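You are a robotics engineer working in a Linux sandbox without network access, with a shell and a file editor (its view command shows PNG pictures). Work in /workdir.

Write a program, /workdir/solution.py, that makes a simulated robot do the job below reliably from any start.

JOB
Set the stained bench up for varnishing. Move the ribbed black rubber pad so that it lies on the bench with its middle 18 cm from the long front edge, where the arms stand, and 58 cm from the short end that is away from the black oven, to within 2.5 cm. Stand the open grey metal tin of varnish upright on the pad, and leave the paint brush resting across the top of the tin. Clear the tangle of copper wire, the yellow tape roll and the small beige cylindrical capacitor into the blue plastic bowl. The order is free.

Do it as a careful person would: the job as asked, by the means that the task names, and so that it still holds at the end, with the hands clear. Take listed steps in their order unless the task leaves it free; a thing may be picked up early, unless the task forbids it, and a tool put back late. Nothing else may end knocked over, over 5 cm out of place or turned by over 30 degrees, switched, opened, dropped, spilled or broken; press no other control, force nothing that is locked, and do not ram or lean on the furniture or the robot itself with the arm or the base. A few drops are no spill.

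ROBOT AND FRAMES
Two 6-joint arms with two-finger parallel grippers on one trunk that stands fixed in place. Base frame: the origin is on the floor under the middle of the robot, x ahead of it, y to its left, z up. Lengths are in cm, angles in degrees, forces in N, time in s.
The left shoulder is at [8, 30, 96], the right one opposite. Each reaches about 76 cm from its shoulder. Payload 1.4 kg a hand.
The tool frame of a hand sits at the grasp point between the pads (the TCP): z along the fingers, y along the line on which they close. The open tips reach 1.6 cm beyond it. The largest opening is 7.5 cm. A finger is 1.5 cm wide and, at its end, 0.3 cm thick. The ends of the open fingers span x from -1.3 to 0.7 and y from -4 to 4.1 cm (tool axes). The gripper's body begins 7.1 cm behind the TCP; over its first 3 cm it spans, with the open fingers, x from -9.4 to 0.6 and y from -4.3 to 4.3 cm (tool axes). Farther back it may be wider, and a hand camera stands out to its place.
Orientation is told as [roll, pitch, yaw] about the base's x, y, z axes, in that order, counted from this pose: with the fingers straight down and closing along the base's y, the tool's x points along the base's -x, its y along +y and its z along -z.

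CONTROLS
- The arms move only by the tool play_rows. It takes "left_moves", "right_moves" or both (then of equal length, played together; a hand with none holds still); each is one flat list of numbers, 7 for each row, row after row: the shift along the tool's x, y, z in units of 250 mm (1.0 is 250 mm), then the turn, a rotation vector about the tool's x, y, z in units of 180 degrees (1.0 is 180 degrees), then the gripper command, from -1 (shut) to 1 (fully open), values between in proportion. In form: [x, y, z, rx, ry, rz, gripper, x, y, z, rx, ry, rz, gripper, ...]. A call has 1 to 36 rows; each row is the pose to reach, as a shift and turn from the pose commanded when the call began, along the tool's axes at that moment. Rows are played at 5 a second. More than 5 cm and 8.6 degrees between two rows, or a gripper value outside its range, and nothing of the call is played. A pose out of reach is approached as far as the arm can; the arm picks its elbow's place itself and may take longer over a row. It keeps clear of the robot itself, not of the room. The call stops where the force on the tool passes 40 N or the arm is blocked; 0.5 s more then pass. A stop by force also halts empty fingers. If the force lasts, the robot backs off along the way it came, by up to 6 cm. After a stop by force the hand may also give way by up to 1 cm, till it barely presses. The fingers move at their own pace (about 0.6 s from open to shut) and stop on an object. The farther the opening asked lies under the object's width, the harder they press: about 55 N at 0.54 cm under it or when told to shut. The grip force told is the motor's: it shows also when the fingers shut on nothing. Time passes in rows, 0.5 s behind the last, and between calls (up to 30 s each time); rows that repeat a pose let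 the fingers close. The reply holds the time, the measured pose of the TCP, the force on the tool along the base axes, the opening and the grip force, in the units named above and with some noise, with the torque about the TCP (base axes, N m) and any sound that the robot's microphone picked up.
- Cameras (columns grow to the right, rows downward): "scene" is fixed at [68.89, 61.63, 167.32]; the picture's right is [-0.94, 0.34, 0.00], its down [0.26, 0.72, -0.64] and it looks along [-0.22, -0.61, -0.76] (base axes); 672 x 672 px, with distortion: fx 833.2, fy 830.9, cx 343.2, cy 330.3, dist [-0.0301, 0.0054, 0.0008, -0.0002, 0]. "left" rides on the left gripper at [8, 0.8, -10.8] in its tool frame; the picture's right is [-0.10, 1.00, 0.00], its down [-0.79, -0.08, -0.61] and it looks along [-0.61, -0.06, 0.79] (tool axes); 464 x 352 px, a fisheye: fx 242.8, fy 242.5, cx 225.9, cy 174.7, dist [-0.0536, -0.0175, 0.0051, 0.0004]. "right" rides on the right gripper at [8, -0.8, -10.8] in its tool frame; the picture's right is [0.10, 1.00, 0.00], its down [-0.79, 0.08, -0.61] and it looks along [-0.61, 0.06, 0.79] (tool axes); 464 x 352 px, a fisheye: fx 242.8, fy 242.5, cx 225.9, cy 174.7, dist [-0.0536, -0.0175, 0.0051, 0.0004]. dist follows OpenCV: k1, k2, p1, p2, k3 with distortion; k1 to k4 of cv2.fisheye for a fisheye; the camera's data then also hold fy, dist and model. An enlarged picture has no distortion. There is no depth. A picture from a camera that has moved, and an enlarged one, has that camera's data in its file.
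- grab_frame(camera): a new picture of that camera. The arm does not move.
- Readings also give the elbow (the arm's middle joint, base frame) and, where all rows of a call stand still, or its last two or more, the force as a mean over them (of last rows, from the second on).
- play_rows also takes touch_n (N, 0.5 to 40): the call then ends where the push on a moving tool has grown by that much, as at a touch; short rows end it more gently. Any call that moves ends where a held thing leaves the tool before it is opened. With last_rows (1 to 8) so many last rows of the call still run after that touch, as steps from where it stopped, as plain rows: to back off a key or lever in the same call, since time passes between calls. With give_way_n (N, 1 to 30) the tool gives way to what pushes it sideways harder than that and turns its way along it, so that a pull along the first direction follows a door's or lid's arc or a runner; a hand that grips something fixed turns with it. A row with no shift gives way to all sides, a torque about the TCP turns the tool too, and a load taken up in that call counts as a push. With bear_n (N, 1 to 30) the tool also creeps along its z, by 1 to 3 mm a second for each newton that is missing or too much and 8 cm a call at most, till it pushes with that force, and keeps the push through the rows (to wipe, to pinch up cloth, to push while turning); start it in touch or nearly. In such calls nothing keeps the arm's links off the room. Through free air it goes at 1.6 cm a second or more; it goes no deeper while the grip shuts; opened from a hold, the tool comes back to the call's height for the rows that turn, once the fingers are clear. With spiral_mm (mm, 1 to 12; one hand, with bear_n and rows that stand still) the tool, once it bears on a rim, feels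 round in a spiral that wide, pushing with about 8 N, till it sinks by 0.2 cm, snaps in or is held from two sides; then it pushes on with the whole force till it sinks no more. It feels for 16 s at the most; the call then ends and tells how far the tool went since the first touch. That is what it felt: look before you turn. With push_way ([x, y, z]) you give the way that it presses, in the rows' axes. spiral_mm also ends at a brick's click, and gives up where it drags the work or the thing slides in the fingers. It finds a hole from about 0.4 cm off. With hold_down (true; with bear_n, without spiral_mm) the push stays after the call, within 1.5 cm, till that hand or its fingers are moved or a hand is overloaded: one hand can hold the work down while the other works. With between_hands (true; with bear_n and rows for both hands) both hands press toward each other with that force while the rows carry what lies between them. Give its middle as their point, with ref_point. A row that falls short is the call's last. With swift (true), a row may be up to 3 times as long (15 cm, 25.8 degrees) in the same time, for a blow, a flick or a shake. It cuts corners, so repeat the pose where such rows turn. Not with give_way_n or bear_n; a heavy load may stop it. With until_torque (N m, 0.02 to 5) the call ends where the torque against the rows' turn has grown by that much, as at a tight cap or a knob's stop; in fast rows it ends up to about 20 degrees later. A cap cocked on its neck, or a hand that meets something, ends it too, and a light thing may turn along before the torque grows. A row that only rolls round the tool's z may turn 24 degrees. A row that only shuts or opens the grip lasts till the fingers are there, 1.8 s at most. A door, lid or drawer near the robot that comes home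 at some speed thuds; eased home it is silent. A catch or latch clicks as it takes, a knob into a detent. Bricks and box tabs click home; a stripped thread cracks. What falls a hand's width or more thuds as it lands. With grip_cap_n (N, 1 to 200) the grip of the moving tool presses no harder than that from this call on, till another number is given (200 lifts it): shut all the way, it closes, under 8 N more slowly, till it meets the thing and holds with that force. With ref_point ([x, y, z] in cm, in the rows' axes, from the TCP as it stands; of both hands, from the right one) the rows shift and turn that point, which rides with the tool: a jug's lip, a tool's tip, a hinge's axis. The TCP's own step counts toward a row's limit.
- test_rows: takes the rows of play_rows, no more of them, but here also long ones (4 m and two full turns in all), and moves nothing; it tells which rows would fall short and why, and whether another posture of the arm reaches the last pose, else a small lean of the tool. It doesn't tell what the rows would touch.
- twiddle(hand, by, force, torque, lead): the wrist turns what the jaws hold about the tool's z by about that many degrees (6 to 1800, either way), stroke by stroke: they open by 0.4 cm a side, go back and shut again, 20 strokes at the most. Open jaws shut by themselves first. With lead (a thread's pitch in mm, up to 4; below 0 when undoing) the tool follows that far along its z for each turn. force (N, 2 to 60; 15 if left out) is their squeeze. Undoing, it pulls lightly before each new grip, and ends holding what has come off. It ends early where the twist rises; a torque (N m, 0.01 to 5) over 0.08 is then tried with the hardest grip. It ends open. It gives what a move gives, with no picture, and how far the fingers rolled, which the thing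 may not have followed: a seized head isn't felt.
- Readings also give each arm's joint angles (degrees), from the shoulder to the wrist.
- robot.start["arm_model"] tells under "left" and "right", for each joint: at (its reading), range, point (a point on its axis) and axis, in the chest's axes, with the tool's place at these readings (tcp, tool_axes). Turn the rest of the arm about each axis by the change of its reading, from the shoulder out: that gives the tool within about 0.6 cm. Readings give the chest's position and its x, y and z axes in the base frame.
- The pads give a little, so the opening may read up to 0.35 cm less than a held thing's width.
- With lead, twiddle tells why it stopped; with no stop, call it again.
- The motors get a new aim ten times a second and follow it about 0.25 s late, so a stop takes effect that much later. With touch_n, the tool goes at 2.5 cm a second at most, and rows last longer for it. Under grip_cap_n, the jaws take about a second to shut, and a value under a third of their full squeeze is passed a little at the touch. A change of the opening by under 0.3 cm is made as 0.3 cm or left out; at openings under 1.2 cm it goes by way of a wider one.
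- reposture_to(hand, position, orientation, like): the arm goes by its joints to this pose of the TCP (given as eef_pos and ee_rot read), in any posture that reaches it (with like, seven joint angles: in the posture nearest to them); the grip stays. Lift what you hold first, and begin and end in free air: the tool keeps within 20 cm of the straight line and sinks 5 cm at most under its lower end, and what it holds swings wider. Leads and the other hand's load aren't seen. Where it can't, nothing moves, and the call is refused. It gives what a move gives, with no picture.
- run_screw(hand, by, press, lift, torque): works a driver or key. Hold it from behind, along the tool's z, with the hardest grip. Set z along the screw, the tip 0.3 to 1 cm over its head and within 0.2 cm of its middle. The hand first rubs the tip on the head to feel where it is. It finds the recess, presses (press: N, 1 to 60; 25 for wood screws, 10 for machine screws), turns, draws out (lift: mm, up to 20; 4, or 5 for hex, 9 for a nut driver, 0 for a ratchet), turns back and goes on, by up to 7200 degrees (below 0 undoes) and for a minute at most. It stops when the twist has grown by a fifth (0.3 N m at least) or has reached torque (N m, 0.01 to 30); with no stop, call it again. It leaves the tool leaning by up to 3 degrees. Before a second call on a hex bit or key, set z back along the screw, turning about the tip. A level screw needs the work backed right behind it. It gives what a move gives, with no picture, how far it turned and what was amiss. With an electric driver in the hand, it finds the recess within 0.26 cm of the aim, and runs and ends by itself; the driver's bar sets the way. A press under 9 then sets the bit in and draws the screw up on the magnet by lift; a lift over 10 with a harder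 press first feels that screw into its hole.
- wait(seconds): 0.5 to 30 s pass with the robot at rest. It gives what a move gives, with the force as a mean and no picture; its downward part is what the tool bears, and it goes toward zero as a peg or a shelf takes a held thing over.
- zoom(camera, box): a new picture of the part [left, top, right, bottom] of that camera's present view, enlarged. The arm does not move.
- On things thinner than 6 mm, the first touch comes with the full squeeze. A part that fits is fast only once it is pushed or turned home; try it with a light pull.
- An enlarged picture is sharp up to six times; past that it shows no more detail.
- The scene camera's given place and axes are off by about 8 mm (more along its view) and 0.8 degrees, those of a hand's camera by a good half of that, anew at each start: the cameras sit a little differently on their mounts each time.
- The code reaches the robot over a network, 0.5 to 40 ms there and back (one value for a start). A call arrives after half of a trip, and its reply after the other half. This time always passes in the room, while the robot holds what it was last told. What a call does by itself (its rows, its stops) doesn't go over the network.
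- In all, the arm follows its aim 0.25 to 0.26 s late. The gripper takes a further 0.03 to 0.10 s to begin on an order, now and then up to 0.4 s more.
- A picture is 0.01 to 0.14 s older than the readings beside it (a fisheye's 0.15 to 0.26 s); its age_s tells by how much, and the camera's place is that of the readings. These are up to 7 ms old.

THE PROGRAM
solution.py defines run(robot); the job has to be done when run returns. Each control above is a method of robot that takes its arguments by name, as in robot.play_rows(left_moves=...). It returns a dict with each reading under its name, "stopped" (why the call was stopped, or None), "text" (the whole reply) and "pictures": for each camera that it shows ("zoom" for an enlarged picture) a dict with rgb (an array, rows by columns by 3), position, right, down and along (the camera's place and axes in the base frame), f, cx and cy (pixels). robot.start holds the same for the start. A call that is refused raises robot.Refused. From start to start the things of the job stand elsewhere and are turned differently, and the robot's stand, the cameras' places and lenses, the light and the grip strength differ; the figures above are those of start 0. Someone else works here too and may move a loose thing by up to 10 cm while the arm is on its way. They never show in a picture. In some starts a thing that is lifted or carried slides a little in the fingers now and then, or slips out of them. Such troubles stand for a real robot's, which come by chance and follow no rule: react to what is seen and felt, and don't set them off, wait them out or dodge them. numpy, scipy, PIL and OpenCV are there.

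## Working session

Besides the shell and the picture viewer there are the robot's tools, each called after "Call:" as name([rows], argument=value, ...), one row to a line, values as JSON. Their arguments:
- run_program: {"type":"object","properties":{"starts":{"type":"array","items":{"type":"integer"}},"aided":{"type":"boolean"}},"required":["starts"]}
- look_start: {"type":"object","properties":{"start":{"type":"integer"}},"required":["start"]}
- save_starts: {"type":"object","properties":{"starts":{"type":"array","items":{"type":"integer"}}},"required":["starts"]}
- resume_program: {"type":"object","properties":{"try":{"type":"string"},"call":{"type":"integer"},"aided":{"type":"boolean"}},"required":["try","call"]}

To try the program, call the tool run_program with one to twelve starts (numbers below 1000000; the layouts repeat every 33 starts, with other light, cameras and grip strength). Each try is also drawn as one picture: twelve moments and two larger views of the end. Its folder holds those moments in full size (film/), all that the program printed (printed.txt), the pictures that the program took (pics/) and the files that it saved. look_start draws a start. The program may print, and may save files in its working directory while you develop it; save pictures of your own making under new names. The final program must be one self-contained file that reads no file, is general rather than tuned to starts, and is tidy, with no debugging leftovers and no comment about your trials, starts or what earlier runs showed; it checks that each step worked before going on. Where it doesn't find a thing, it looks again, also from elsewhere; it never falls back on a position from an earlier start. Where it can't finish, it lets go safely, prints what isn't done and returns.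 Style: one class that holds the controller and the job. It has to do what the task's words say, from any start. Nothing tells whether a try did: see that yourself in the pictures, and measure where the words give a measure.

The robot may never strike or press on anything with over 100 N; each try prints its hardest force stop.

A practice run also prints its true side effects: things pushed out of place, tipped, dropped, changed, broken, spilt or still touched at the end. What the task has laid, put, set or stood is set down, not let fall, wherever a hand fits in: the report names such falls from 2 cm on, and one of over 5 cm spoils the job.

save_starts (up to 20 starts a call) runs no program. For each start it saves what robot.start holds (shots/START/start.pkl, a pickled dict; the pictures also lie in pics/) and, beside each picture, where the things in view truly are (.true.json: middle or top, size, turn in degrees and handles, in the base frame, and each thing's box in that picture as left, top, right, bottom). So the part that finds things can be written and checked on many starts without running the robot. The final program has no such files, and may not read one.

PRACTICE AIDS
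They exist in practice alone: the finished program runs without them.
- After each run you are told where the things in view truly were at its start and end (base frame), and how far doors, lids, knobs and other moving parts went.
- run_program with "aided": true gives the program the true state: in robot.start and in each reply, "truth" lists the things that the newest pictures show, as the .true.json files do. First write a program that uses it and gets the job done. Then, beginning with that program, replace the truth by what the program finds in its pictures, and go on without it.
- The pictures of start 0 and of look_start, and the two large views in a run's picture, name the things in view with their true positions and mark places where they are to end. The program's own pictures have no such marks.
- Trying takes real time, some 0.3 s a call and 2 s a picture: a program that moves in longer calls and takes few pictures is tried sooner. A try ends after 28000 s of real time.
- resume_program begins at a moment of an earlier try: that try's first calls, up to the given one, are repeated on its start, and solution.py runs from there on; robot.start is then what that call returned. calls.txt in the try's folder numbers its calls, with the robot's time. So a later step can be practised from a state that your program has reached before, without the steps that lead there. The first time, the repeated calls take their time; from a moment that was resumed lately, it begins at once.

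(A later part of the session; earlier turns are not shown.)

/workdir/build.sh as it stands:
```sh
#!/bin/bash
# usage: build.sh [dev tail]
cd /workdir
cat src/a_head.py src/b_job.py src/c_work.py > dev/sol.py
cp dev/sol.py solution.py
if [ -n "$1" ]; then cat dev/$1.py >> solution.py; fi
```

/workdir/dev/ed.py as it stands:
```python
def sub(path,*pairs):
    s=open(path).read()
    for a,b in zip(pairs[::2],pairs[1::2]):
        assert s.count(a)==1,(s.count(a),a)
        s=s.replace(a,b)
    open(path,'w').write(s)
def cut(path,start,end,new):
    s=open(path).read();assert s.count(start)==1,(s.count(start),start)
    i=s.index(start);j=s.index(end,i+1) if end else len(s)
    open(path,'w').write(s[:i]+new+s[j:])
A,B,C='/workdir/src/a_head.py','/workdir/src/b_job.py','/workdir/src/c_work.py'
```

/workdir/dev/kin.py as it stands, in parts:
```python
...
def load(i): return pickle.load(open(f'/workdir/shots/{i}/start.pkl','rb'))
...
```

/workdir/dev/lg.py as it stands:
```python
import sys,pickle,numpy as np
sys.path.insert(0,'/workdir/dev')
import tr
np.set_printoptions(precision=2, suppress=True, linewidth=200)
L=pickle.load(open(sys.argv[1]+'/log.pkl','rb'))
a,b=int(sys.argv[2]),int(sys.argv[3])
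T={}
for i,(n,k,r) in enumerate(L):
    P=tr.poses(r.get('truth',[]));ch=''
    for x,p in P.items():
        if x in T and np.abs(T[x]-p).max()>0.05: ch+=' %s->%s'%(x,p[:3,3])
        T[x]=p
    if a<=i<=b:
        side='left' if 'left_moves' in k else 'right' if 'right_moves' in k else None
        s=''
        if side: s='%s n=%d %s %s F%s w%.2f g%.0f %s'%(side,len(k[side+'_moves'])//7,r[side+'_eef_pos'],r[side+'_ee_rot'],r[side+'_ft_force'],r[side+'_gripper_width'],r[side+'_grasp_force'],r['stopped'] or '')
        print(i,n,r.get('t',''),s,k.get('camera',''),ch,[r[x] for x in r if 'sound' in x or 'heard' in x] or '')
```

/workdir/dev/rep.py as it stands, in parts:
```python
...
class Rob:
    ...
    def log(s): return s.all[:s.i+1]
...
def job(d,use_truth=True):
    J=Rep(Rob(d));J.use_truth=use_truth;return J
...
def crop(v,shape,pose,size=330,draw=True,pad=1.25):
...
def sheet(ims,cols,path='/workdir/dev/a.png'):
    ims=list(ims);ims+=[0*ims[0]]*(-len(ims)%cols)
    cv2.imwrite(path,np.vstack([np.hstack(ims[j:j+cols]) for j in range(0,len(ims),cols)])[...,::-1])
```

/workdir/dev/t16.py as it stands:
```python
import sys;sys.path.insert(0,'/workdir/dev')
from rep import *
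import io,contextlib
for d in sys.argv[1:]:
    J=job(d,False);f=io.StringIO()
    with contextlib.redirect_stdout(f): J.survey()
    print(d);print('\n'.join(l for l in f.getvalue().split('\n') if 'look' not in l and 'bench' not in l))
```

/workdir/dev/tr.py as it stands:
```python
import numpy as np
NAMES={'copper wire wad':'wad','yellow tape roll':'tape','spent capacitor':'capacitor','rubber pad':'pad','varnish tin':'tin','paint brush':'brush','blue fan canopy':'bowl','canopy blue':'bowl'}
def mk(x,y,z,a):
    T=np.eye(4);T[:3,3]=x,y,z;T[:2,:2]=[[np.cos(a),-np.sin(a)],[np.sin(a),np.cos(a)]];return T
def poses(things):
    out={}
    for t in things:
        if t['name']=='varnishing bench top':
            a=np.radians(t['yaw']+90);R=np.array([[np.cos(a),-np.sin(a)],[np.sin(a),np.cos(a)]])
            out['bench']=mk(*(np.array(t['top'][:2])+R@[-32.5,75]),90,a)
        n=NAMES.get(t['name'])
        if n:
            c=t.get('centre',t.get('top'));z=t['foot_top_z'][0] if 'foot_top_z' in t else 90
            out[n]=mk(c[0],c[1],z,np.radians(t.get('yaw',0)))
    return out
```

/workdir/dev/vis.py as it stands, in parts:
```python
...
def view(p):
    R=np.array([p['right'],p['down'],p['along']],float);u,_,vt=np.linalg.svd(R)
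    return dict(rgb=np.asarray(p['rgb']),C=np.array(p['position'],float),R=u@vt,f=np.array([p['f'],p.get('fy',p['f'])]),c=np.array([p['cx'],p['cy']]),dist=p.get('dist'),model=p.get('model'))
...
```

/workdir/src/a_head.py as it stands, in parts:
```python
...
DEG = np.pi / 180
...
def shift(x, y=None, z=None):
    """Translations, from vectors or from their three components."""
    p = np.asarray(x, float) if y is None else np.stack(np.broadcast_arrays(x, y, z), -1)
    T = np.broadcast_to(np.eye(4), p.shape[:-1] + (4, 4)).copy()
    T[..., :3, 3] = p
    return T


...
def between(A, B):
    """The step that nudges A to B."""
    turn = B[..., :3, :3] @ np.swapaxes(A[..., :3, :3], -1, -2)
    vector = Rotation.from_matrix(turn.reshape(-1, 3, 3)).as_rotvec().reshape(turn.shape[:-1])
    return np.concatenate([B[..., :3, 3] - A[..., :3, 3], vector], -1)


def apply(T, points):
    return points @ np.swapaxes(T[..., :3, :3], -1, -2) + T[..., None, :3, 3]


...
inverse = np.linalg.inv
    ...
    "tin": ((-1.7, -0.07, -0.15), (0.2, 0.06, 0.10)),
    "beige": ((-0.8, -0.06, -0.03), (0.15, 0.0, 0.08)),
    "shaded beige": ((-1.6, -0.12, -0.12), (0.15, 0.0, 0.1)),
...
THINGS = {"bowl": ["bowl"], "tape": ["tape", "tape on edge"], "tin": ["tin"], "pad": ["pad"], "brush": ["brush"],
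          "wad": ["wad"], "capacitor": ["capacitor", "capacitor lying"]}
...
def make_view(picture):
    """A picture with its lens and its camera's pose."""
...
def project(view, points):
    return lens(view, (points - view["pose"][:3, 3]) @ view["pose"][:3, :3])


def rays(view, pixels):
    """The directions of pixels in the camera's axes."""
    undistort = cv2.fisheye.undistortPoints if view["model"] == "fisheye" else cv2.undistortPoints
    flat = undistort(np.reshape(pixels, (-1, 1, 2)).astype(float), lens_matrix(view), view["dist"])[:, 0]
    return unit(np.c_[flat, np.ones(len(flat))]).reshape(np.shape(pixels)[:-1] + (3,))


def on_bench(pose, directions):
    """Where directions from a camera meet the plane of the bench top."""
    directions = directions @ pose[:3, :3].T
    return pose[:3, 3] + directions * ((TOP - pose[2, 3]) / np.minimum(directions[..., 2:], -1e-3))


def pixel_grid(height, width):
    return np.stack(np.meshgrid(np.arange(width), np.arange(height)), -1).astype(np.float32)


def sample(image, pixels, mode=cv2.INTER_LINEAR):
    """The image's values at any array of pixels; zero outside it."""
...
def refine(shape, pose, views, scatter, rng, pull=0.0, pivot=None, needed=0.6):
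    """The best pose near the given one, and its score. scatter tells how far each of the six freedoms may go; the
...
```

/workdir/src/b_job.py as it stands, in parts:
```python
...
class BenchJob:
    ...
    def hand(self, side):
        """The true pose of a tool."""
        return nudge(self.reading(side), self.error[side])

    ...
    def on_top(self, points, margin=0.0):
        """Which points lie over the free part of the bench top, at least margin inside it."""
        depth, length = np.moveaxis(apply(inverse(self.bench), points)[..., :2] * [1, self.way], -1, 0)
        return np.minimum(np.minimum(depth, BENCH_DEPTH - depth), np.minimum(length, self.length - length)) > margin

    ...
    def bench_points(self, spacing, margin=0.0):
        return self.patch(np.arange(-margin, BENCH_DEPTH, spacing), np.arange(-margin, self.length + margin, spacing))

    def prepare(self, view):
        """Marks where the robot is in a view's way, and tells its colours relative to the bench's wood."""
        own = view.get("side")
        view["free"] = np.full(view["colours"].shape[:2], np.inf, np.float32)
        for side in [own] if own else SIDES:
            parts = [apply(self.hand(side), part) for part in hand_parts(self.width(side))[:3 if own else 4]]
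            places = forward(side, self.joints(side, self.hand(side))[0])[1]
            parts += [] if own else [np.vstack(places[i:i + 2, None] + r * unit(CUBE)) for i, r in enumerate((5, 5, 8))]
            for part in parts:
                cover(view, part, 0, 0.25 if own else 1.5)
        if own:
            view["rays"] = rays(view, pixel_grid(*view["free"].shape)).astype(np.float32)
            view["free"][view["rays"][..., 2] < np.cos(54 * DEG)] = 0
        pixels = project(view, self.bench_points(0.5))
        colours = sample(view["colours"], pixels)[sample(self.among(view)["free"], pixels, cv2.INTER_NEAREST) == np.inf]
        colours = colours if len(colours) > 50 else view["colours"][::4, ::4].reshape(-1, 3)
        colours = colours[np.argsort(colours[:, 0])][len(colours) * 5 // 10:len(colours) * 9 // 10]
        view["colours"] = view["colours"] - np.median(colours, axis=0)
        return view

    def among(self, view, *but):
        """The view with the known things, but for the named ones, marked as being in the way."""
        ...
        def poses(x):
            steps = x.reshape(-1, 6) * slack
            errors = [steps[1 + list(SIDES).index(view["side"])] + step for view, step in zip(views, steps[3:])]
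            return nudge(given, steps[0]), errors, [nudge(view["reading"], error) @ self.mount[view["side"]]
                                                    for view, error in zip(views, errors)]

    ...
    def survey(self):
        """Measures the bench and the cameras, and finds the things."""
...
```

View /workdir/dev/a.png

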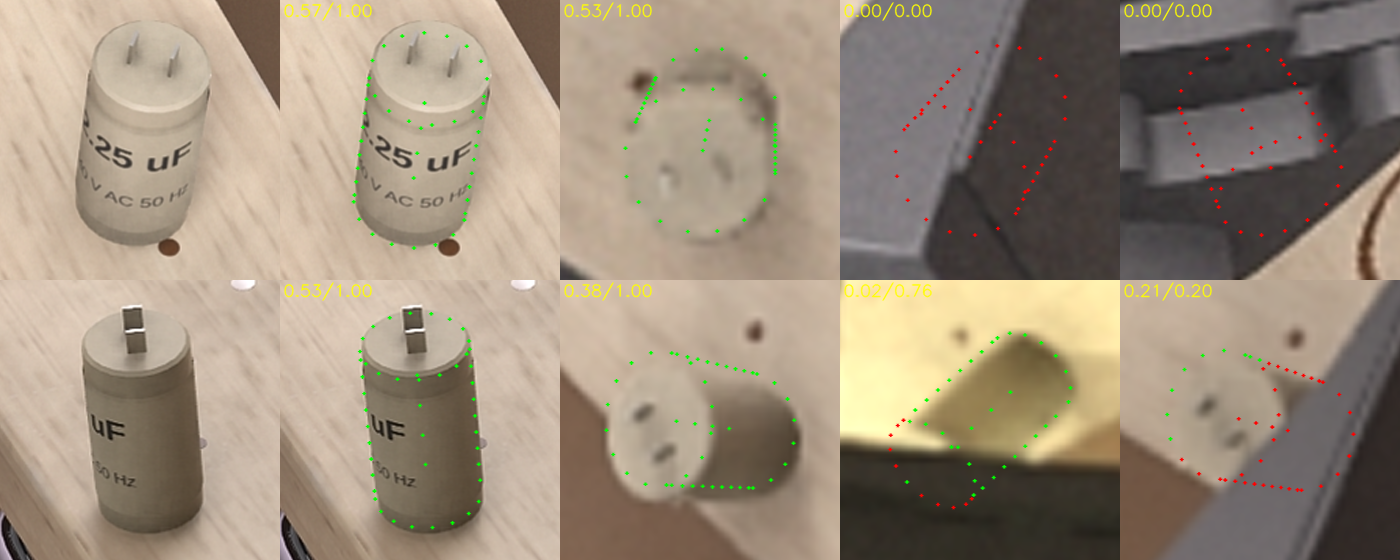

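```bash
cd /workdir && cat > dev/t17.py <<'E'
import sys;sys.path.insert(0,'/workdir/dev')
from rep import *
for d in sys.argv[1:]:
    L=pickle.load(open(d+'/log.pkl','rb'));B=tr.poses(L[0][2]['truth'])['bench']
    print(d)
    for i,(n,k,r) in enumerate(L):
        if n=='grab_frame' and k['camera']!='scene':
            v=make_view(r['pictures'][k['camera']]);R=rays(v,pixel_grid(352,464));g=on_bench(v['pose'],R);down=-(R@v['pose'][2,:3])
            loc=apply(inverse(B),g);ok=(loc[...,0]>2)&(loc[...,0]<60)&(loc[...,1]<-2)&(loc[...,1]>-90)&(down>.15)&(R[...,2]>.62);ok[170:]=0
            out=''
            for lo,hi in((.15,.4),(.4,.6),(.6,.8),(.8,1)):
                c=v['colours'][ok&(down>lo)&(down<=hi)]
                if len(c)>300: c=c[np.argsort(c[:,0])][len(c)//2:len(c)*9//10];out+=' %5.2f %5.2f %5.2f |'%tuple(np.median(c,0))
                else: out+=' '*19+'|'
            print(i,k['camera'][0],v['pose'][:3,3].round(),out,'finger',np.median(v['colours'][300:330,200:260].reshape(-1,3),0))
E
python3 dev/t17.py runs/009_start0 runs/007_start8
```

```text
runs/009_start0
16 l [ 50.  11. 120.]                    |  5.12  0.10  0.11 |  5.21  0.08  0.10 |  5.34  0.06  0.08 | finger [ 4.75  0.   -0.04]
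19 l [ 45.  13. 124.]                    |  5.13  0.10  0.10 |  5.33  0.07  0.09 |  5.34  0.06  0.07 | finger [ 4.82  0.   -0.04]
22 l [ 41.  29. 119.]                    |  5.23  0.07  0.10 |  5.30  0.07  0.09 |  5.31  0.06  0.09 | finger [ 4.75  0.   -0.04]
25 l [ 44.  15. 129.]                    |  5.06  0.10  0.11 |  5.09  0.09  0.11 |  5.31  0.06  0.08 | finger [ 4.8   0.   -0.04]
31 r [ 42.  -0. 121.]                    |                   |  5.12  0.08  0.10 |  5.24  0.07  0.09 | finger [ 4.07  0.02 -0.05]
34 r [ 44. -10. 123.]                    |  5.06  0.09  0.10 |  5.02  0.09  0.11 |  5.03  0.09  0.11 | finger [ 4.3   0.04 -0.05]
38 r [ 49. -16. 101.]   5.08  0.08  0.08 |  4.97  0.09  0.10 |  5.13  0.07  0.07 |                   | finger [4.07 0.07 0.  ]
42 r [ 50. -15.  97.]   5.10  0.09  0.08 |  5.23  0.07  0.06 |  5.23  0.07  0.06 |                   | finger [4.13 0.07 0.03]
55 r [ 34. -25. 112.]   5.09  0.08  0.09 |  5.00  0.10  0.11 |  5.04  0.10  0.08 |  5.19  0.07  0.08 | finger [ 4.28  0.01 -0.03]
66 r [ 42.  -8. 102.]   4.95  0.09  0.10 |  4.90  0.11  0.12 |  5.06  0.08  0.10 |                   | finger [4.08 0.07 0.02]
70 r [43. -8. 99.]   4.98  0.10  0.10 |  4.96  0.11  0.11 |  5.18  0.07  0.09 |                   | finger [4.18 0.06 0.03]
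runs/007_start8
17 l [ 42.   8. 123.]                    |  5.26  0.07  0.09 |  5.15  0.08  0.09 |  5.17  0.08  0.09 | finger [ 4.42  0.01 -0.04]
20 l [ 46.  42. 123.]                    |                   |  5.27  0.08  0.09 |  5.28  0.07  0.10 | finger [ 4.55  0.01 -0.04]
23 l [ 48.  42. 119.]                    |                   |  5.33  0.08  0.09 |  5.31  0.07  0.10 | finger [ 4.55  0.01 -0.04]
26 l [ 46.  10. 121.]                    |  5.01  0.09  0.10 |  5.16  0.08  0.10 |  5.22  0.08  0.09 | finger [ 4.58  0.01 -0.04]
31 r [ 45. -14. 122.]   4.81  0.09 -0.08 |  4.80  0.10  0.13 |  4.83  0.10  0.13 |  4.90  0.09  0.13 | finger [3.76 0.02 0.  ]
34 r [ 45. -12. 114.]   5.22  0.07  0.10 |  5.11  0.08  0.10 |  5.04  0.08  0.10 |  5.04  0.10  0.13 | finger [ 3.91  0.02 -0.02]
```

```bash
cd /workdir && python3 - <<'E'
import sys;sys.path.insert(0,'dev')
from ed import *
sub(B,'''        pixels = project(view, self.bench_points(0.5))
        colours = sample(view["colours"], pixels)[sample(self.among(view)["free"], pixels, cv2.INTER_NEAREST) == np.inf]
        colours = colours if len(colours) > 50 else view["colours"][::4, ::4].reshape(-1, 3)
''','''        colours, directions = view["colours"][::6, ::6], rays(view, pixel_grid(*view["free"].shape)[::6, ::6])
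        bare = self.on_top(on_bench(view["pose"], directions)) & (directions @ view["pose"][2, :3] < -0.15)
        bare &= self.among(view)["free"][::6, ::6] == np.inf
        colours = colours[bare] if bare.sum() > 40 else colours.reshape(-1, 3)
''')
sub(A,'"beige": ((-0.8, -0.06, -0.03), (0.15, 0.0, 0.08)),','"beige": ((-1.2, -0.06, -0.03), (0.15, 0.0, 0.1)),')
E
./build.sh rec; python3 dev/t16.py runs/007_start8 | tail -12
```

```text
#13 search wad 0.95 wad [43.76 10.35 90.  ] 0.7s
#13 search capacitor 0.13 capacitor [ 64.35 -19.53  90.  ] 1.7s
#34 search capacitor 0.10 capacitor [ 60.53 -21.56  90.  ] 10.8s
goal err [ 0.94 -0.65  0.  ] length 93.8
   bowl [0.71 0.01 0.  ] 
   tape [ 0.66 -0.29  0.  ] 
   tin [ 0.55 -0.16  0.  ] 
   pad [ 0.64 -0.05  0.  ] 0
   brush [ 0.6  -0.94  0.  ] 1
   wad [ 0.69 -0.4   0.  ] 346
   capacitor [ 26.15 -40.6    0.  ] 
```

Call:
run_program(starts=[0], aided=true)

```text
start 0: the program ran to its end; ended at 549 s after 363 calls; force stops 0; side effects: none; picture: runs/010_start0/film.png
truly, at the start (base frame, cm): copper wire wad middle [58.5, -9.6, 90.5], turned 38.0 degrees; canopy blue top [49.1, -25.1, 90.4], turned 18.0 degrees; yellow tape roll middle [60.9, -4.0, 90.9], turned -175.0 degrees; spent capacitor middle [39.6, 11.0, 92.7], turned 137.0 degrees; rubber pad middle [60.4, 2.6, 90.7], turned 180.0 degrees; varnishing bench top top [67.3, -15.0, 90.0], turned -90.0 degrees; varnish tin middle [63.2, 15.8, 93.7], turned 151.0 degrees; paint brush middle [46.8, 26.0, 90.8], turned 78.0 degrees; blue fan canopy middle [49.1, -25.1, 94.0], turned 18.0 degrees; cotton rag middle [51.7, 45.2, 90.1], its own corners [[63.0, 36.3, 90.1], [60.8, 55.9, 90.1], [41.1, 53.8, 90.1], [43.3, 34.2,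 90.1]], 100% lying open; left varnishing bench drawer middle [54.6, 17.9, 77.8], slid to 0.0 (shut 0.0, open 41.5); right varnishing bench drawer middle [54.6, -47.9, 77.8], slid to 0.0 (shut 0.0, open 41.5); drying oven door middle [53.8, -57.1, 114.4], turned to -0.0 degrees (shut 0.0, open 88.0)
truly, at the end (base frame, cm): yellow tape roll middle [52.6, -25.3, 92.2], turned 180.0 degrees; spent capacitor middle [47.8, -25.9, 91.8], turned -102.0 degrees; rubber pad middle [51.9, 2.3, 90.7], turned 178.0 degrees; varnishing bench top top [67.3, -15.0, 90.0], turned -90.0 degrees; varnish tin middle [52.1, 2.0, 95.1], turned 151.0 degrees; paint brush middle [50.2, -0.2, 99.6], turned 49.0 degrees
truly, parts that move: left varnishing bench drawer slides from 0 (shut) to 415 (open) mm: 0 at the start, 0 to 0 on the way, 0 at the end; right varnishing bench drawer slides from 0 (shut) to 415 (open) mm: 0 at the start, 0 to 0 on the way, 0 at the end; drying oven door turns from 0 (shut) to 88 (open) degrees: -0 at the start, -0 to -0 on the way, -0 at the end
```

```bash
cd /workdir && sed -n '/^goal err/,$p' runs/010_start0/out.txt | grep -v settle | cut -c1-150 | head -150
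```

```text
goal err [-0.29  0.32  0.  ] length 94.9
   bowl [-0.31 -0.32  0.  ] 
   tape [-0.21  0.01  0.  ] 
   tin [-0.09  0.17  0.  ] 
   pad [-0.17  0.09  0.  ] 1
   brush [-0.37 -0.32  0.  ] 0
   wad [-0.36 -0.21  0.  ] 342
   capacitor [-0.3   0.17  0.  ] 
#34 PLAN tape bowl () 9.7 right at [-0.53 -0.44  2.29] lean 44 q [ 22.  49.  55.  33. -12.  -0.] spare 3.3 2.2s
#34 PLAN wad bowl () 6.3 right at [-0.57  0.1   1.59] lean 37 q [23. 41. 66. 35.  7. 11.] spare 5.3 1.7s
#34 PLAN capacitor bowl () 6.1 right at [-0.27 -0.46  4.06] lean 34 q [50. 36. 68. 41. -6. -9.] spare 5.6 4.8s
#34 PLAN pad bench () 2.8 left at [ 5.13 -0.    1.86] lean 40 q [-34.  43.  65.  35. -21. -28.] spare 5.0 0.1s
#38 look right cam [ 32.  -2. 106.] 51/51  err [ 0.01 -0.19 -0.84] [-2.17  1.37 -1.48]
#38 track capacitor 21.57 -0.10 terr [2.68 0.67 0.  ]
#38 PLAN tape bowl () 8.9 right at [-0.53 -0.44  2.29] lean 44 q [ 22.  47.  59.  30. -14.  -1.] spare 4.0 1.9s
#38 PLAN wad bowl () 5.7 right at [-0.57  0.1   1.59] lean 37 q [22. 39. 70. 32.  6. 10.] spare 6.1 1.5s
#38 PLAN capacitor bowl () 6.3 right at [ 0.26 -0.19  2.57] lean 21 q [ 40.  35.  70.  59. -17. -78.] spare 6.1 2.6s
#38 PLAN pad bench () 3.9 left at [ 5.03 -0.    1.91] lean 34 q [-33.  49.  51.  47. -18. -29.] spare 2.8 0.1s
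#42 look right cam [ 43. -13. 102.] 119/119  err [ 0.12  0.07 -0.69] [-0.67  2.11 -1.07]
#42 track wad 0.53 0.75 terr [-0.36  0.05  0.  ]
#46 look right cam [ 44. -10.  99.] 131/135  err [ 0.32 -0.33 -0.71] [-0.73  1.95 -1.41]
#46 track wad 0.52 0.81 terr [0.1  0.08 0.  ]
Setback: the right arm stopped: stopped in row 4 (right hand): the held thing left the tool; the commanded pose is now the measured one
#56 INSPECT
#66 search capacitor 0.12 capacitor [39.24  0.69 90.  ] 1.7s
goal err [-0.29  0.32  0.  ] length 94.9
   bowl [-0.32 -0.41  0.  ] 
   tape [-0.2  -0.01  0.  ] 
   tin [-0.03  0.26  0.  ] 
   pad [-0.16  0.09  0.  ] 360
   brush [-0.39 -0.31  0.  ] 0
   wad [-0.2 -0.2  0. ] 356
   capacitor [-0.56 -0.31  0.  ] 
#66 PLAN tape bowl () 9.0 right at [-0.53 -0.44  2.29] lean 44 q [ 22.  46.  60.  29. -12.  -1.] spare 4.2 2.2s
#66 PLAN wad bowl () 7.8 right at [-0.62 -0.11  1.56] lean 40 q [24. 43. 65. 32. 15. 19.] spare 5.1 1.6s
#66 PLAN capacitor bowl () 5.7 right at [-0.24 -0.21  4.11] lean 22 q [44. 27. 79. 50.  2.  2.] spare 8.1 4.6s
#66 PLAN pad bench () 5.0 left at [ 2.08 -0.    1.89] lean 37 q [-31.  54.  43.  47. -18. -27.] spare 1.7 0.1s
#70 look right cam [ 29.  -8. 108.] 89/89  err [-0.04 -0.23 -0.63] [-1.96  1.36 -1.5 ]
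#70 track capacitor 1.00 0.09 terr [-0.03  0.53  0.  ]
#74 look right cam [ 30.  -7. 104.] 88/88  err [-0.12 -0.12 -0.63] [-1.98  1.37 -1.22]
#74 track capacitor 0.19 0.10 terr [0.11 0.66 0.  ]
#80 place 5.5 [ 50.12 -26.66  93.55] lean 24 tilt 4 low 91.1 room 1.7
#83 look right cam [ 36. -30. 112.] 37/41  err [-0.08  0.17 -0.55] [-0.1   2.17 -1.25]
#84 track bowl 0.16 0.23 terr [-0.26 -0.26  0.  ]
#90 PLAN tape bowl () 11.0 right at [-0.53 -0.44  2.29] lean 44 q [ 22.  47.  59.  30. -12.  -2.] spare 4.0 1.8s
#90 PLAN wad bowl () 7.7 right at [-0.62 -0.11  1.56] lean 40 q [24. 44. 65. 32. 16. 18.] spare 5.0 1.5s
#90 PLAN pad bench () 2.8 left at [ 5.13 -0.    1.86] lean 40 q [-34.  43.  65.  34. -21. -28.] spare 5.1 0.1s
#94 look right cam [ 45. -10. 101.] 106/107  err [ 0.3  -0.28 -0.72] [-0.63  1.97 -1.23]
#94 track wad 0.45 0.56 terr [ 0.07 -0.3   0.  ]
#99 look right cam [46. -8. 97.] 104/108  err [ 0.39 -0.38 -0.71] [-0.7   1.82 -1.3 ]
#99 track wad 0.39 0.94 terr [-0.21 -0.26  0.  ]
#111 place 4.9 [ 48.18 -23.59  91.94] lean 19 tilt 23 low 91.3 room 0.7
#114 look right cam [ 35. -26. 112.] 50/55  err [-0.12  0.16 -0.49] [-0.38  2.15 -1.32]
#115 track bowl 0.02 0.21 terr [-0.27 -0.24  0.  ]
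#122 PLAN tape bowl () 11.2 right at [-0.53 -0.44  2.29] lean 44 q [ 22.  47.  59.  29. -12.  -2.] spare 4.1 1.7s
#122 PLAN pad bench () 2.8 left at [ 5.13 -0.    1.86] lean 40 q [-34.  43.  65.  34. -21. -28.] spare 5.1 0.1s
#127 look left cam [ 39.   3. 102.] 106/107  err [-0.27  0.82 -0.62] [ 1.91  2.45 -0.44]
#127 track pad 0.16 0.28 terr [-0.05  0.07  0.  ]
#131 look left cam [41.  3. 98.] 110/110  err [-0.38  0.6  -0.67] [ 1.91  2.5  -0.74]
#131 track pad 0.11 0.25 terr [0.05 0.07 0.  ]
#141 look left cam [42.  3. 97.] 104/105  err [-0.31  0.73 -0.78] [ 1.9   2.65 -0.67]
#141 fit_held 1.2008768170166615 [-0.54 -0.01  0.98] [ 0.57 -1.66 -0.39]
#141 place 0.8 [52.49  2.34 90.72] lean 38 tilt 0 low 90.4 room 2.8
#144 look left cam [33.  3. 98.] 116/117  err [-0.29  0.96 -0.67] [ 2.13  2.48 -0.54]
#145 fit_held 0.4160719700965659 [-0.21 -0.03  0.31] [ 0.66 -0.57 -0.47]
#155 look left cam [ 32.   2. 101.] 108/111  err [-0.24  0.96 -0.64] [ 2.25  2.3  -0.5 ]
#155 track pad 1.54 0.26 terr [-0.14  0.14  0.  ]
#155 PLAN tape bowl () 8.7 right at [-0.63 -0.13  2.32] lean 41 q [27. 48. 56. 34. 11. 24.] spare 3.4 2.2s
#155 PLAN pad bench () 1.1 left at [ 2.03 -0.    1.91] lean 34 q [-37.  36.  73.  40. -20. -33.] spare 6.7 0.1s
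#159 look left cam [ 34.   2. 104.] 111/114  err [-0.38  0.8  -0.54] [ 2.08  2.34 -0.56]
#159 track pad 0.25 0.28 terr [-0.35  0.16  0.  ]
#163 look left cam [ 35.   3. 100.] 119/120  err [-0.41  0.7  -0.49] [ 1.95  2.4  -0.7 ]
#163 track pad 0.05 0.29 terr [-0.32  0.16  0.  ]
#172 look left cam [37.  3. 98.] 135/135  err [-0.32  0.88 -0.65] [ 1.94  2.58 -0.57]
#172 fit_held 1.3674930866401587 [-0.65  0.11  0.92] [-1.63 -3.86 -0.98]
#172 place 0.7 [52.49  2.34 90.72] lean 30 tilt 0 low 90.4 room 2.8
#175 look left cam [ 37.   3. 101.] 145/145  err [-0.43  0.68 -0.47] [ 1.89  2.45 -0.69]
#176 fit_held 0.022617506389299005 [-0.   -0.   -0.02] [-0.    0.03 -0.09]
#188 look left cam [ 36.   3. 104.] 114/115  err [-0.3   0.9  -0.51] [ 1.89  2.46 -0.45]
#188 track pad 1.19 0.27 terr [-0.31  0.16  0.  ]
#188 PLAN tape bowl () 8.7 right at [-0.63  0.    1.86] lean 40 q [29. 53. 47. 41. 18. 21.] spare 2.2 2.1s
#188 PLAN pad bench () 1.0 left at [ 1.98 -0.    1.93] lean 31 q [-36.  39.  68.  44. -17. -31.] spare 5.7 0.1s
#192 look left cam [ 35.   3. 104.] 119/120  err [-0.31  0.91 -0.47] [ 1.94  2.45 -0.48]
#192 track pad 0.04 0.28 terr [-0.3   0.15  0.  ]
#195 look left cam [ 36.   3. 101.] 126/126  err [-0.46  0.72 -0.5 ] [ 1.93  2.48 -0.77]
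#195 track pad 0.14 0.28 terr [-0.41  0.13  0.  ]
#204 look left cam [37.  3. 99.] 135/135  err [-0.44  0.72 -0.55] [ 1.94  2.53 -0.66]
#204 fit_held 1.3561150515909708 [-0.69  0.12  0.91] [-1.44 -3.55 -0.58]
#204 place 0.7 [52.49  2.34 90.72] lean 27 tilt 0 low 90.4 room 2.7
#207 look left cam [ 37.   3. 101.] 148/148  err [-0.46  0.69 -0.39] [ 1.82  2.53 -0.65]
#208 fit_held 0.07183157750309375 [ 0.01 -0.02  0.05] [0.09 0.14 0.  ]
#220 look left cam [ 37.   4. 105.] 116/117  err [-0.32  0.92 -0.45] [ 1.83  2.46 -0.45]
#220 track pad 1.13 0.29 terr [-0.27  0.09  0.  ]
#220 PLAN tape bowl () 8.9 right at [-0.63  0.    1.86] lean 40 q [29. 53. 47. 41. 18. 21.] spare 2.2 2.3s
#225 look right cam [ 45.  -5. 102.] 74/75  err [ 0.35 -0.34 -0.74] [-0.87  1.85 -1.34]
#225 track tape 0.03 0.37 terr [-0.18  0.01  0.  ]
#229 look right cam [46. -4. 98.] 85/87  err [ 0.39 -0.34 -0.76] [-0.96  1.81 -1.29]
#229 track tape 0.02 0.37 terr [-0.19 -0.    0.  ]
#235 place 6.8 [ 50.21 -25.56  94.73] lean 30 tilt 17 low 93.5 room 1.6
#238 look right cam [ 36. -30. 112.] 36/38  err [-0.13  0.18 -0.7 ] [-0.07  2.13 -1.32]
#239 track bowl 0.14 0.25 terr [-0.23 -0.27  0.  ]
#248 PLAN tin pad () 2.1 left at [-2.28 -3.7   7.12] lean 45 q [-16.  38.  65.  30.  10.   9.] spare 5.0 0.1s
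#253 look left cam [ 47.  20. 106.] 48/48  err [-0.27  0.67 -0.72] [ 1.05  2.65 -0.33]
#253 track tin 0.16 0.24 terr [-0.06  0.1   0.  ]
#257 look left cam [ 48.  20. 102.] 55/56  err [-0.3   0.73 -0.75] [ 1.08  2.7  -0.33]
#257 track tin 0.23 0.23 terr [-0.28  0.19  0.  ]
#269 look left cam [ 49.  19. 102.] 50/50  err [-0.34  0.61 -0.82] [ 1.15  2.85 -0.46]
#269 fit_held 0.4827663638765851 [-0.16 -0.26 -0.26] [-0.28  0.54 -1.12]
#269 place 1.1 [51.63  2.38 95.05] lean 45 tilt 0 low 91.4 room 5.1
#272 look left cam [ 38.   7. 102.] 71/72  err [-0.23  0.95 -0.9 ] [ 2.05  2.37 -0.54]
#273 fit_held 0.15409632938448511 [ 0.01 -0.    0.01] [ 0.37 -0.54  0.93]
#285 look left cam [ 37.   7. 106.] 63/63  err [-0.2   0.95 -0.94] [ 2.11  2.22 -0.45]
#285 track tin 0.20 0.23 terr [-0.38  0.1   0.  ]
#285 PLAN brush tin () 5.0 right at [-8.68  0.09  2.33] lean 43 q [ 48.  51.  50.  37. -16. -29.] spare 2.6 0.2s
#290 look right cam [ 41.   2. 102.] 52/53  err [-0.12 -0.04 -1.  ] [-2.19  1.85 -1.41]
#290 track brush 0.29 0.18 terr [-0.3  -0.06  0.  ]
#294 look right cam [42.  3. 97.] 53/57  err [ 0.   -0.1  -1.09] [-2.21  1.87 -1.43]
#294 track brush 0.06 0.11 terr [-0.29 -0.06  0.  ]
#303 look right cam [42.  5. 97.] 69/72  err [-0.06 -0.05 -1.09] [-2.23  1.85 -1.42]
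#303 fit_held 5.631085612359167 [ 2.67 -0.2   0.85] [ 0.65 15.64 -0.92]
#303 place 1.8 [ 51.21   1.35 100.01] lean 59 tilt 0 low 99.2 room 5.1
Setback: the right arm stopped: stopped in row 7 (right hand): the held thing left the tool; the commanded pose is now the measured one
#308 INSPECT
#318 search brush 0.24 brush [46.06 21.78 90.  ] 1.5s
#321 look right cam [ 44. -22. 119.] 73/74  err [-0.09 -0.49 -0.77] [-0.6   0.84 -0.93]
#321 in bowl {'tape', 'capacitor', 'wad'}
goal err [-0.29  0.32  0.  ] length 94.9
   bowl [-0.31 -0.22  0.  ] 
   tape cleared
   tin [-0.22  0.07  0.  ] 
   pad [-0.23  0.13  0.  ] 359
   brush [-0.44 -0.32  0.  ] 360
   wad cleared
   capacitor cleared
#321 PLAN brush tin () 4.6 right at [-8.63  0.    2.06] lean 40 q [ 45.  49.  52.  43. -20. -26.] spare 2.8 0.2s
#325 look right cam [ 41.  -1. 102.] 62/64  err [-0.12 -0.08 -0.94] [-2.14  1.88 -1.52]
#325 track brush 0.21 0.18 terr [-0.34 -0.15  0.  ]
#328 look right cam [41. -0. 98.] 53/55  err [-0.13 -0.13 -1.02] [-2.09  1.97 -1.51]
#328 track brush 0.21 0.13 terr [-0.32  0.04  0.  ]
#338 look right cam [41.  1. 97.] 56/59  err [-0.13 -0.08 -0.99] [-2.26  1.86 -1.5 ]
#338 fit_held 6.927917065809027 [ 2.82 -0.34  1.87] [ 1.07 18.44  1.81]
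#338 place 1.8 [ 51.36   1.33 100.01] lean 58 tilt 0 low 99.2 room 5.3
#341 look right cam [ 35. -16. 102.] 44/44  err [-0.06  0.24 -0.86] [-0.84  2.81 -1.01]
#342 fit_held 0.5151604866601969 [-0.33  0.07  0.18] [-0.47 -0.44 -0.74]
#342 track tin 0.08 0.22 terr [-0.3   0.06  0.  ]
#352 look right cam [ 34. -18. 105.] 41/42  err [-0.04  0.34 -0.8 ] [-0.63  2.84 -1.08]
#352 track brush 1.75 0.14 terr [-0.68 -0.38  0.2 ]
#352 INSPECT
goal err [-0.29  0.32  0.  ] length 94.9
   bowl [-0.31 -0.23  0.  ] 
```

View /workdir/runs/010_start0/film.png

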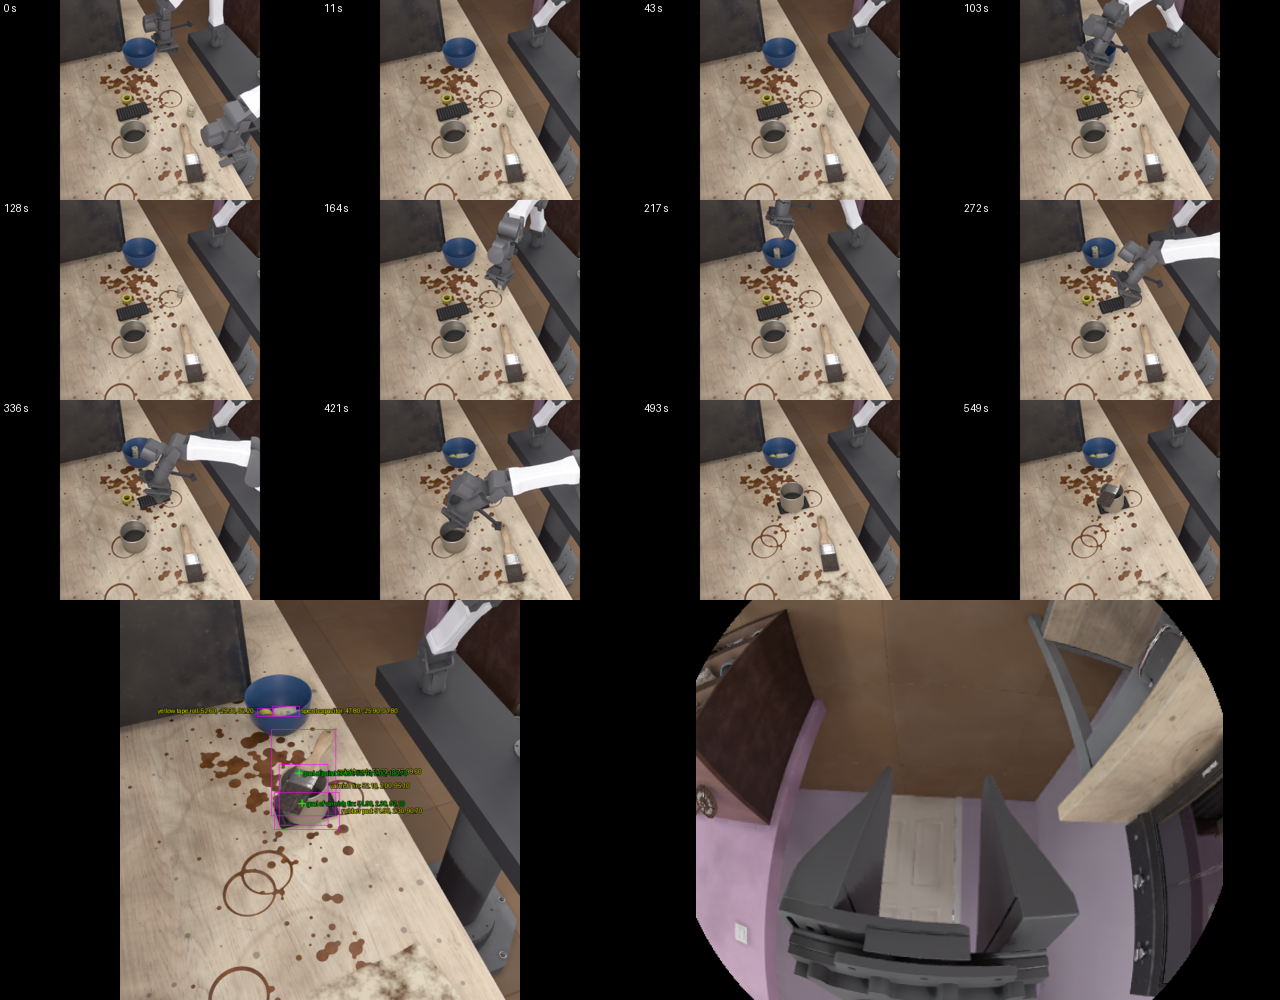

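```bash
cd /workdir && python3 dev/lg.py runs/010_start0 50 56 | cut -c1-220; python3 dev/lg.py runs/010_start0 103 111| cut -c1-220; python3 dev/lg.py runs/010_start0 84 89| cut -c1-220; python3 dev/lg.py runs/010_start0 239 247| cut -c1-220; python3 - <<'E'
import pickle
L=pickle.load(open('runs/010_start0/log.pkl','rb'))
for i in range(50,56):
    print(i,[(t['centre'],t['yaw'],t.get('tilt')) for t in L[i][2].get('truth',[]) if 'wad' in t['name']])
E
```

```text
50 play_rows 114.2 right n=1 [57.67, -9.07, 92.24] [1.0, -39.0, 2.6] F[-5.9, -1.9, 0.5] w5.10 g0    
51 play_rows 114.9 right n=1 [57.69, -9.13, 92.24] [0.9, -38.7, 2.6] F[-7.0, -2.7, -0.2] w5.08 g0    
52 play_rows 117.8 right n=8 [57.84, -9.28, 92.32] [0.7, -39.1, 2.6] F[0.1, 0.6, 0.3] w2.18 g0 stopped in row 4 (right hand): the held thing left the tool; the commanded pose is now the measured one   wad->[60.5 -9.6 90.
53 play_rows 119.1 right n=4 [57.86, -9.2, 92.33] [0.9, -39.2, 2.6] F[3.7, 1.3, 2.1] w4.18 g0    
54 play_rows 121.8 right n=11 [55.4, -9.38, 98.63] [0.5, -38.0, 3.0] F[1.3, -0.3, -2.2] w4.18 g0    
55 play_rows 122.9 right n=2 [55.4, -9.41, 99.13] [0.8, -38.6, 2.8] F[6.0, 1.7, 1.9] w7.48 g0    
56 play_rows 128.3 right n=24 [5.98, -49.33, 108.22] [-0.3, -30.6, -90.0] F[2.8, 0.2, -0.3] w7.48 g0    
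103 play_rows 200.2 right n=1 [58.45, -9.42, 94.4] [0.8, -41.6, -2.6] F[2.5, 2.3, -0.8] w5.08 g0    
104 play_rows 201.0 right n=1 [58.33, -9.48, 94.4] [0.7, -41.4, -2.5] F[0.5, 0.7, -2.8] w5.08 g0    
105 play_rows 201.7 right n=1 [58.35, -9.44, 94.65] [0.9, -41.7, -2.7] F[-0.8, 0.3, -1.9] w5.08 g0    
106 play_rows 203.6 right n=7 [59.38, -9.32, 94.34] [2.3, -43.4, -3.8] F[0.6, 0.4, 1.8] w5.08 g0    
107 play_rows 204.5 right n=2 [59.2, -9.37, 92.58] [1.7, -42.3, -3.1] F[1.5, 2.1, 3.0] w5.08 g0    
108 play_rows 205.2 right n=1 [59.15, -9.4, 92.25] [1.3, -41.8, -2.8] F[-6.2, -2.7, 0.1] w5.08 g0    
109 play_rows 208.6 right n=8 [59.36, -9.37, 92.27] [1.1, -42.0, -2.8] F[1.4, 0.3, 1.9] w2.10 g12    wad->[60.5 -9.7 90. ] 
110 play_rows 210.9 right n=9 [59.06, -9.46, 93.69] [0.6, -41.2, -2.4] F[-4.7, -2.3, -1.4] w2.10 g12    wad->[60.2 -9.8 91.3] 
111 play_rows 211.6 right n=1 [59.2, -9.44, 94.5] [0.8, -41.5, -2.5] F[-6.7, -3.1, -2.8] w2.10 g12    wad->[60.4 -9.7 92.2] 
84 zoom   scene  
85 play_rows 173.5 right n=8 [48.23, -26.9, 102.96] [-3.9, -24.4, 17.6] F[5.7, 0.1, 1.9] w2.69 g21    capacitor->[ 48.1 -27.1  98.6] 
86 play_rows 176.2 right n=11 [49.37, -26.8, 97.86] [-4.2, -25.4, 17.8] F[1.3, 0.0, 0.9] w2.69 g21    capacitor->[ 49.3 -27.   93.5] 
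87 play_rows 177.0 right n=1 [49.43, -26.78, 97.53] [-4.2, -25.5, 18.1] F[1.0, -1.0, 2.1] w2.69 g22    capacitor->[ 49.4 -27.   93.2] 
88 play_rows 178.9 right n=7 [49.92, -26.75, 95.59] [-4.2, -25.3, 18.1] F[0.3, 0.5, 0.6] w2.69 g21    capacitor->[ 49.9 -26.9  91.2] 
89 play_rows 180.4 right n=4 [50.04, -26.84, 95.4] [-4.5, -25.5, 18.3] F[1.8, -0.2, 0.9] w4.28 g0    capacitor->[ 50.  -26.8  90.4] 
239 zoom   scene  
240 play_rows 387.2 right n=8 [47.86, -26.02, 104.59] [-15.0, -29.5, 36.1] F[0.3, 0.5, 1.0] w3.89 g27    tape->[ 48.7 -25.7 101.5] 
241 play_rows 387.9 right n=1 [47.9, -26.11, 103.77] [-15.2, -29.0, 36.6] F[-3.7, -1.0, -2.1] w3.89 g27    tape->[ 48.7 -25.9 100.6] 
242 play_rows 390.6 right n=11 [49.54, -25.99, 98.41] [-15.4, -29.2, 36.7] F[-0.7, 0.3, 1.5] w3.89 g26    tape->[ 50.4 -25.7  95.3] 
243 play_rows 392.5 right n=7 [50.96, -25.78, 98.02] [-17.3, -32.0, 37.7] F[-0.3, 0.5, 5.1] w3.89 g26    wad->[ 48.4 -23.9  90.4] tape->[ 51.9 -25.4  95. ] capacitor->[ 51.2 -28.2  90.3] 
244 play_rows 393.4 right n=2 [51.25, -25.51, 97.48] [-17.4, -32.6, 38.2] F[-5.5, 0.6, 4.9] w3.89 g26    wad->[ 48.4 -24.   90.4] bowl->[ 49.2 -25.2  90. ] tape->[ 52.2 -25.1  94.2] capacitor->[ 51.3 -28.1  90.3] 
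245 play_rows 394.2 right n=1 [51.27, -25.5, 97.43] [-17.3, -32.4, 38.3] F[2.3, 1.1, 7.6] w3.86 g26    bowl->[ 49.1 -25.2  90. ] tape->[ 52.2 -25.1  94.1] 
246 play_rows 395.0 right n=1 [50.99, -25.61, 97.46] [-17.9, -32.9, 38.5] F[4.4, 2.2, 8.5] w3.86 g25    tape->[ 52.  -25.2  94.2] capacitor->[ 51.2 -28.2  90.4] 
247 play_rows 396.5 right n=4 [50.66, -26.15, 97.21] [-18.3, -31.6, 38.1] F[1.9, 1.6, 6.5] w5.50 g1    wad->[ 48.3 -24.   90.4] bowl->[ 49.1 -25.3  90. ] tape->[ 52.3 -25.6  89.6] capacitor->[ 50.8 -28.7  90.3] 
50 [([58.5, -9.6, 90.5], 38.0, 0)]
51 [([58.5, -9.6, 90.5], 38.0, 0)]
52 [([60.5, -9.6, 90.5], -7.0, 0)]
53 [([60.5, -9.6, 90.5], -7.0, 0)]
54 [([60.5, -9.6, 90.5], -7.0, 0)]
55 [([60.5, -9.6, 90.5], -7.0, 0)]
```

```bash
cd /workdir && cat > dev/t18.py <<'E'
import sys,re;sys.path.insert(0,'/workdir/dev')
from rep import *
import io,contextlib
def view_at(J,d,i):
    """hand view of log call i, placed with the error that the try printed"""
    L=J.robot.all;side=L[i][1]['camera'];J.state=next(L[k][2] for k in range(i,-1,-1) if L[k][0] in('wait','play_rows'))
    l=[l for l in open(d+'/out.txt') if l.startswith('#%d look'%i)][0];e=np.array([float(x) for x in re.findall(r'-?\d+\.\d*',l.split('err')[1])])
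    J.error[side]=e*np.repeat([1,DEG],3)
    v=make_view(L[i][2]['pictures'][side]);return J.prepare(dict(v,pose=J.hand(side)@J.mount[side],side=side))
def truth_at(J,i):
    T={}
    for n,k,r in J.robot.all[:i+1]: T.update(tr.poses(r.get('truth',[])))
    return T
def load(d):
    J=job(d)
    with contextlib.redirect_stdout(io.StringIO()): J.survey()
    return J
if __name__=='__main__':
    d=sys.argv[1];J=load(d);ims=[]
    for a in sys.argv[2:]:
        i,name=a.split(':');i=int(i);T=truth_at(J,i);J.things={n:(n,T[n]) for n in THINGS};v=view_at(J,d,i)
        P=shift(-.25,0.05,0)@T[name];v=J.among(v,name);ims.append(crop(v,name,P,330,pad=1.4))
        Q,r=refine(name,P,[v],[0.5,.5,.5,1.5*DEG,3*DEG,1.5*DEG],J.rng,.003);ims.append(crop(v,name,Q,330,pad=1.4));print(a,between(P,Q)[:3],r)
    sheet(ims,4)
E
python3 dev/t18.py runs/010_start0 141:pad 172:pad 269:tin 38:capacitor 74:capacitor 294:brush
```

```text
141:pad [ 0.69 -0.02 -0.31] 0.7870859871892368
172:pad [ 0.85  0.21 -0.27] 0.8226880340865164
269:tin [-0.22  0.14  0.21] 0.7353736720979214
38:capacitor [0.3  0.75 0.55] 0.4710161222117161
74:capacitor [0.18 0.75 0.06] 0.5858006961643695
294:brush [-0.03  0.58 -0.05] 0.605344595928346
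```

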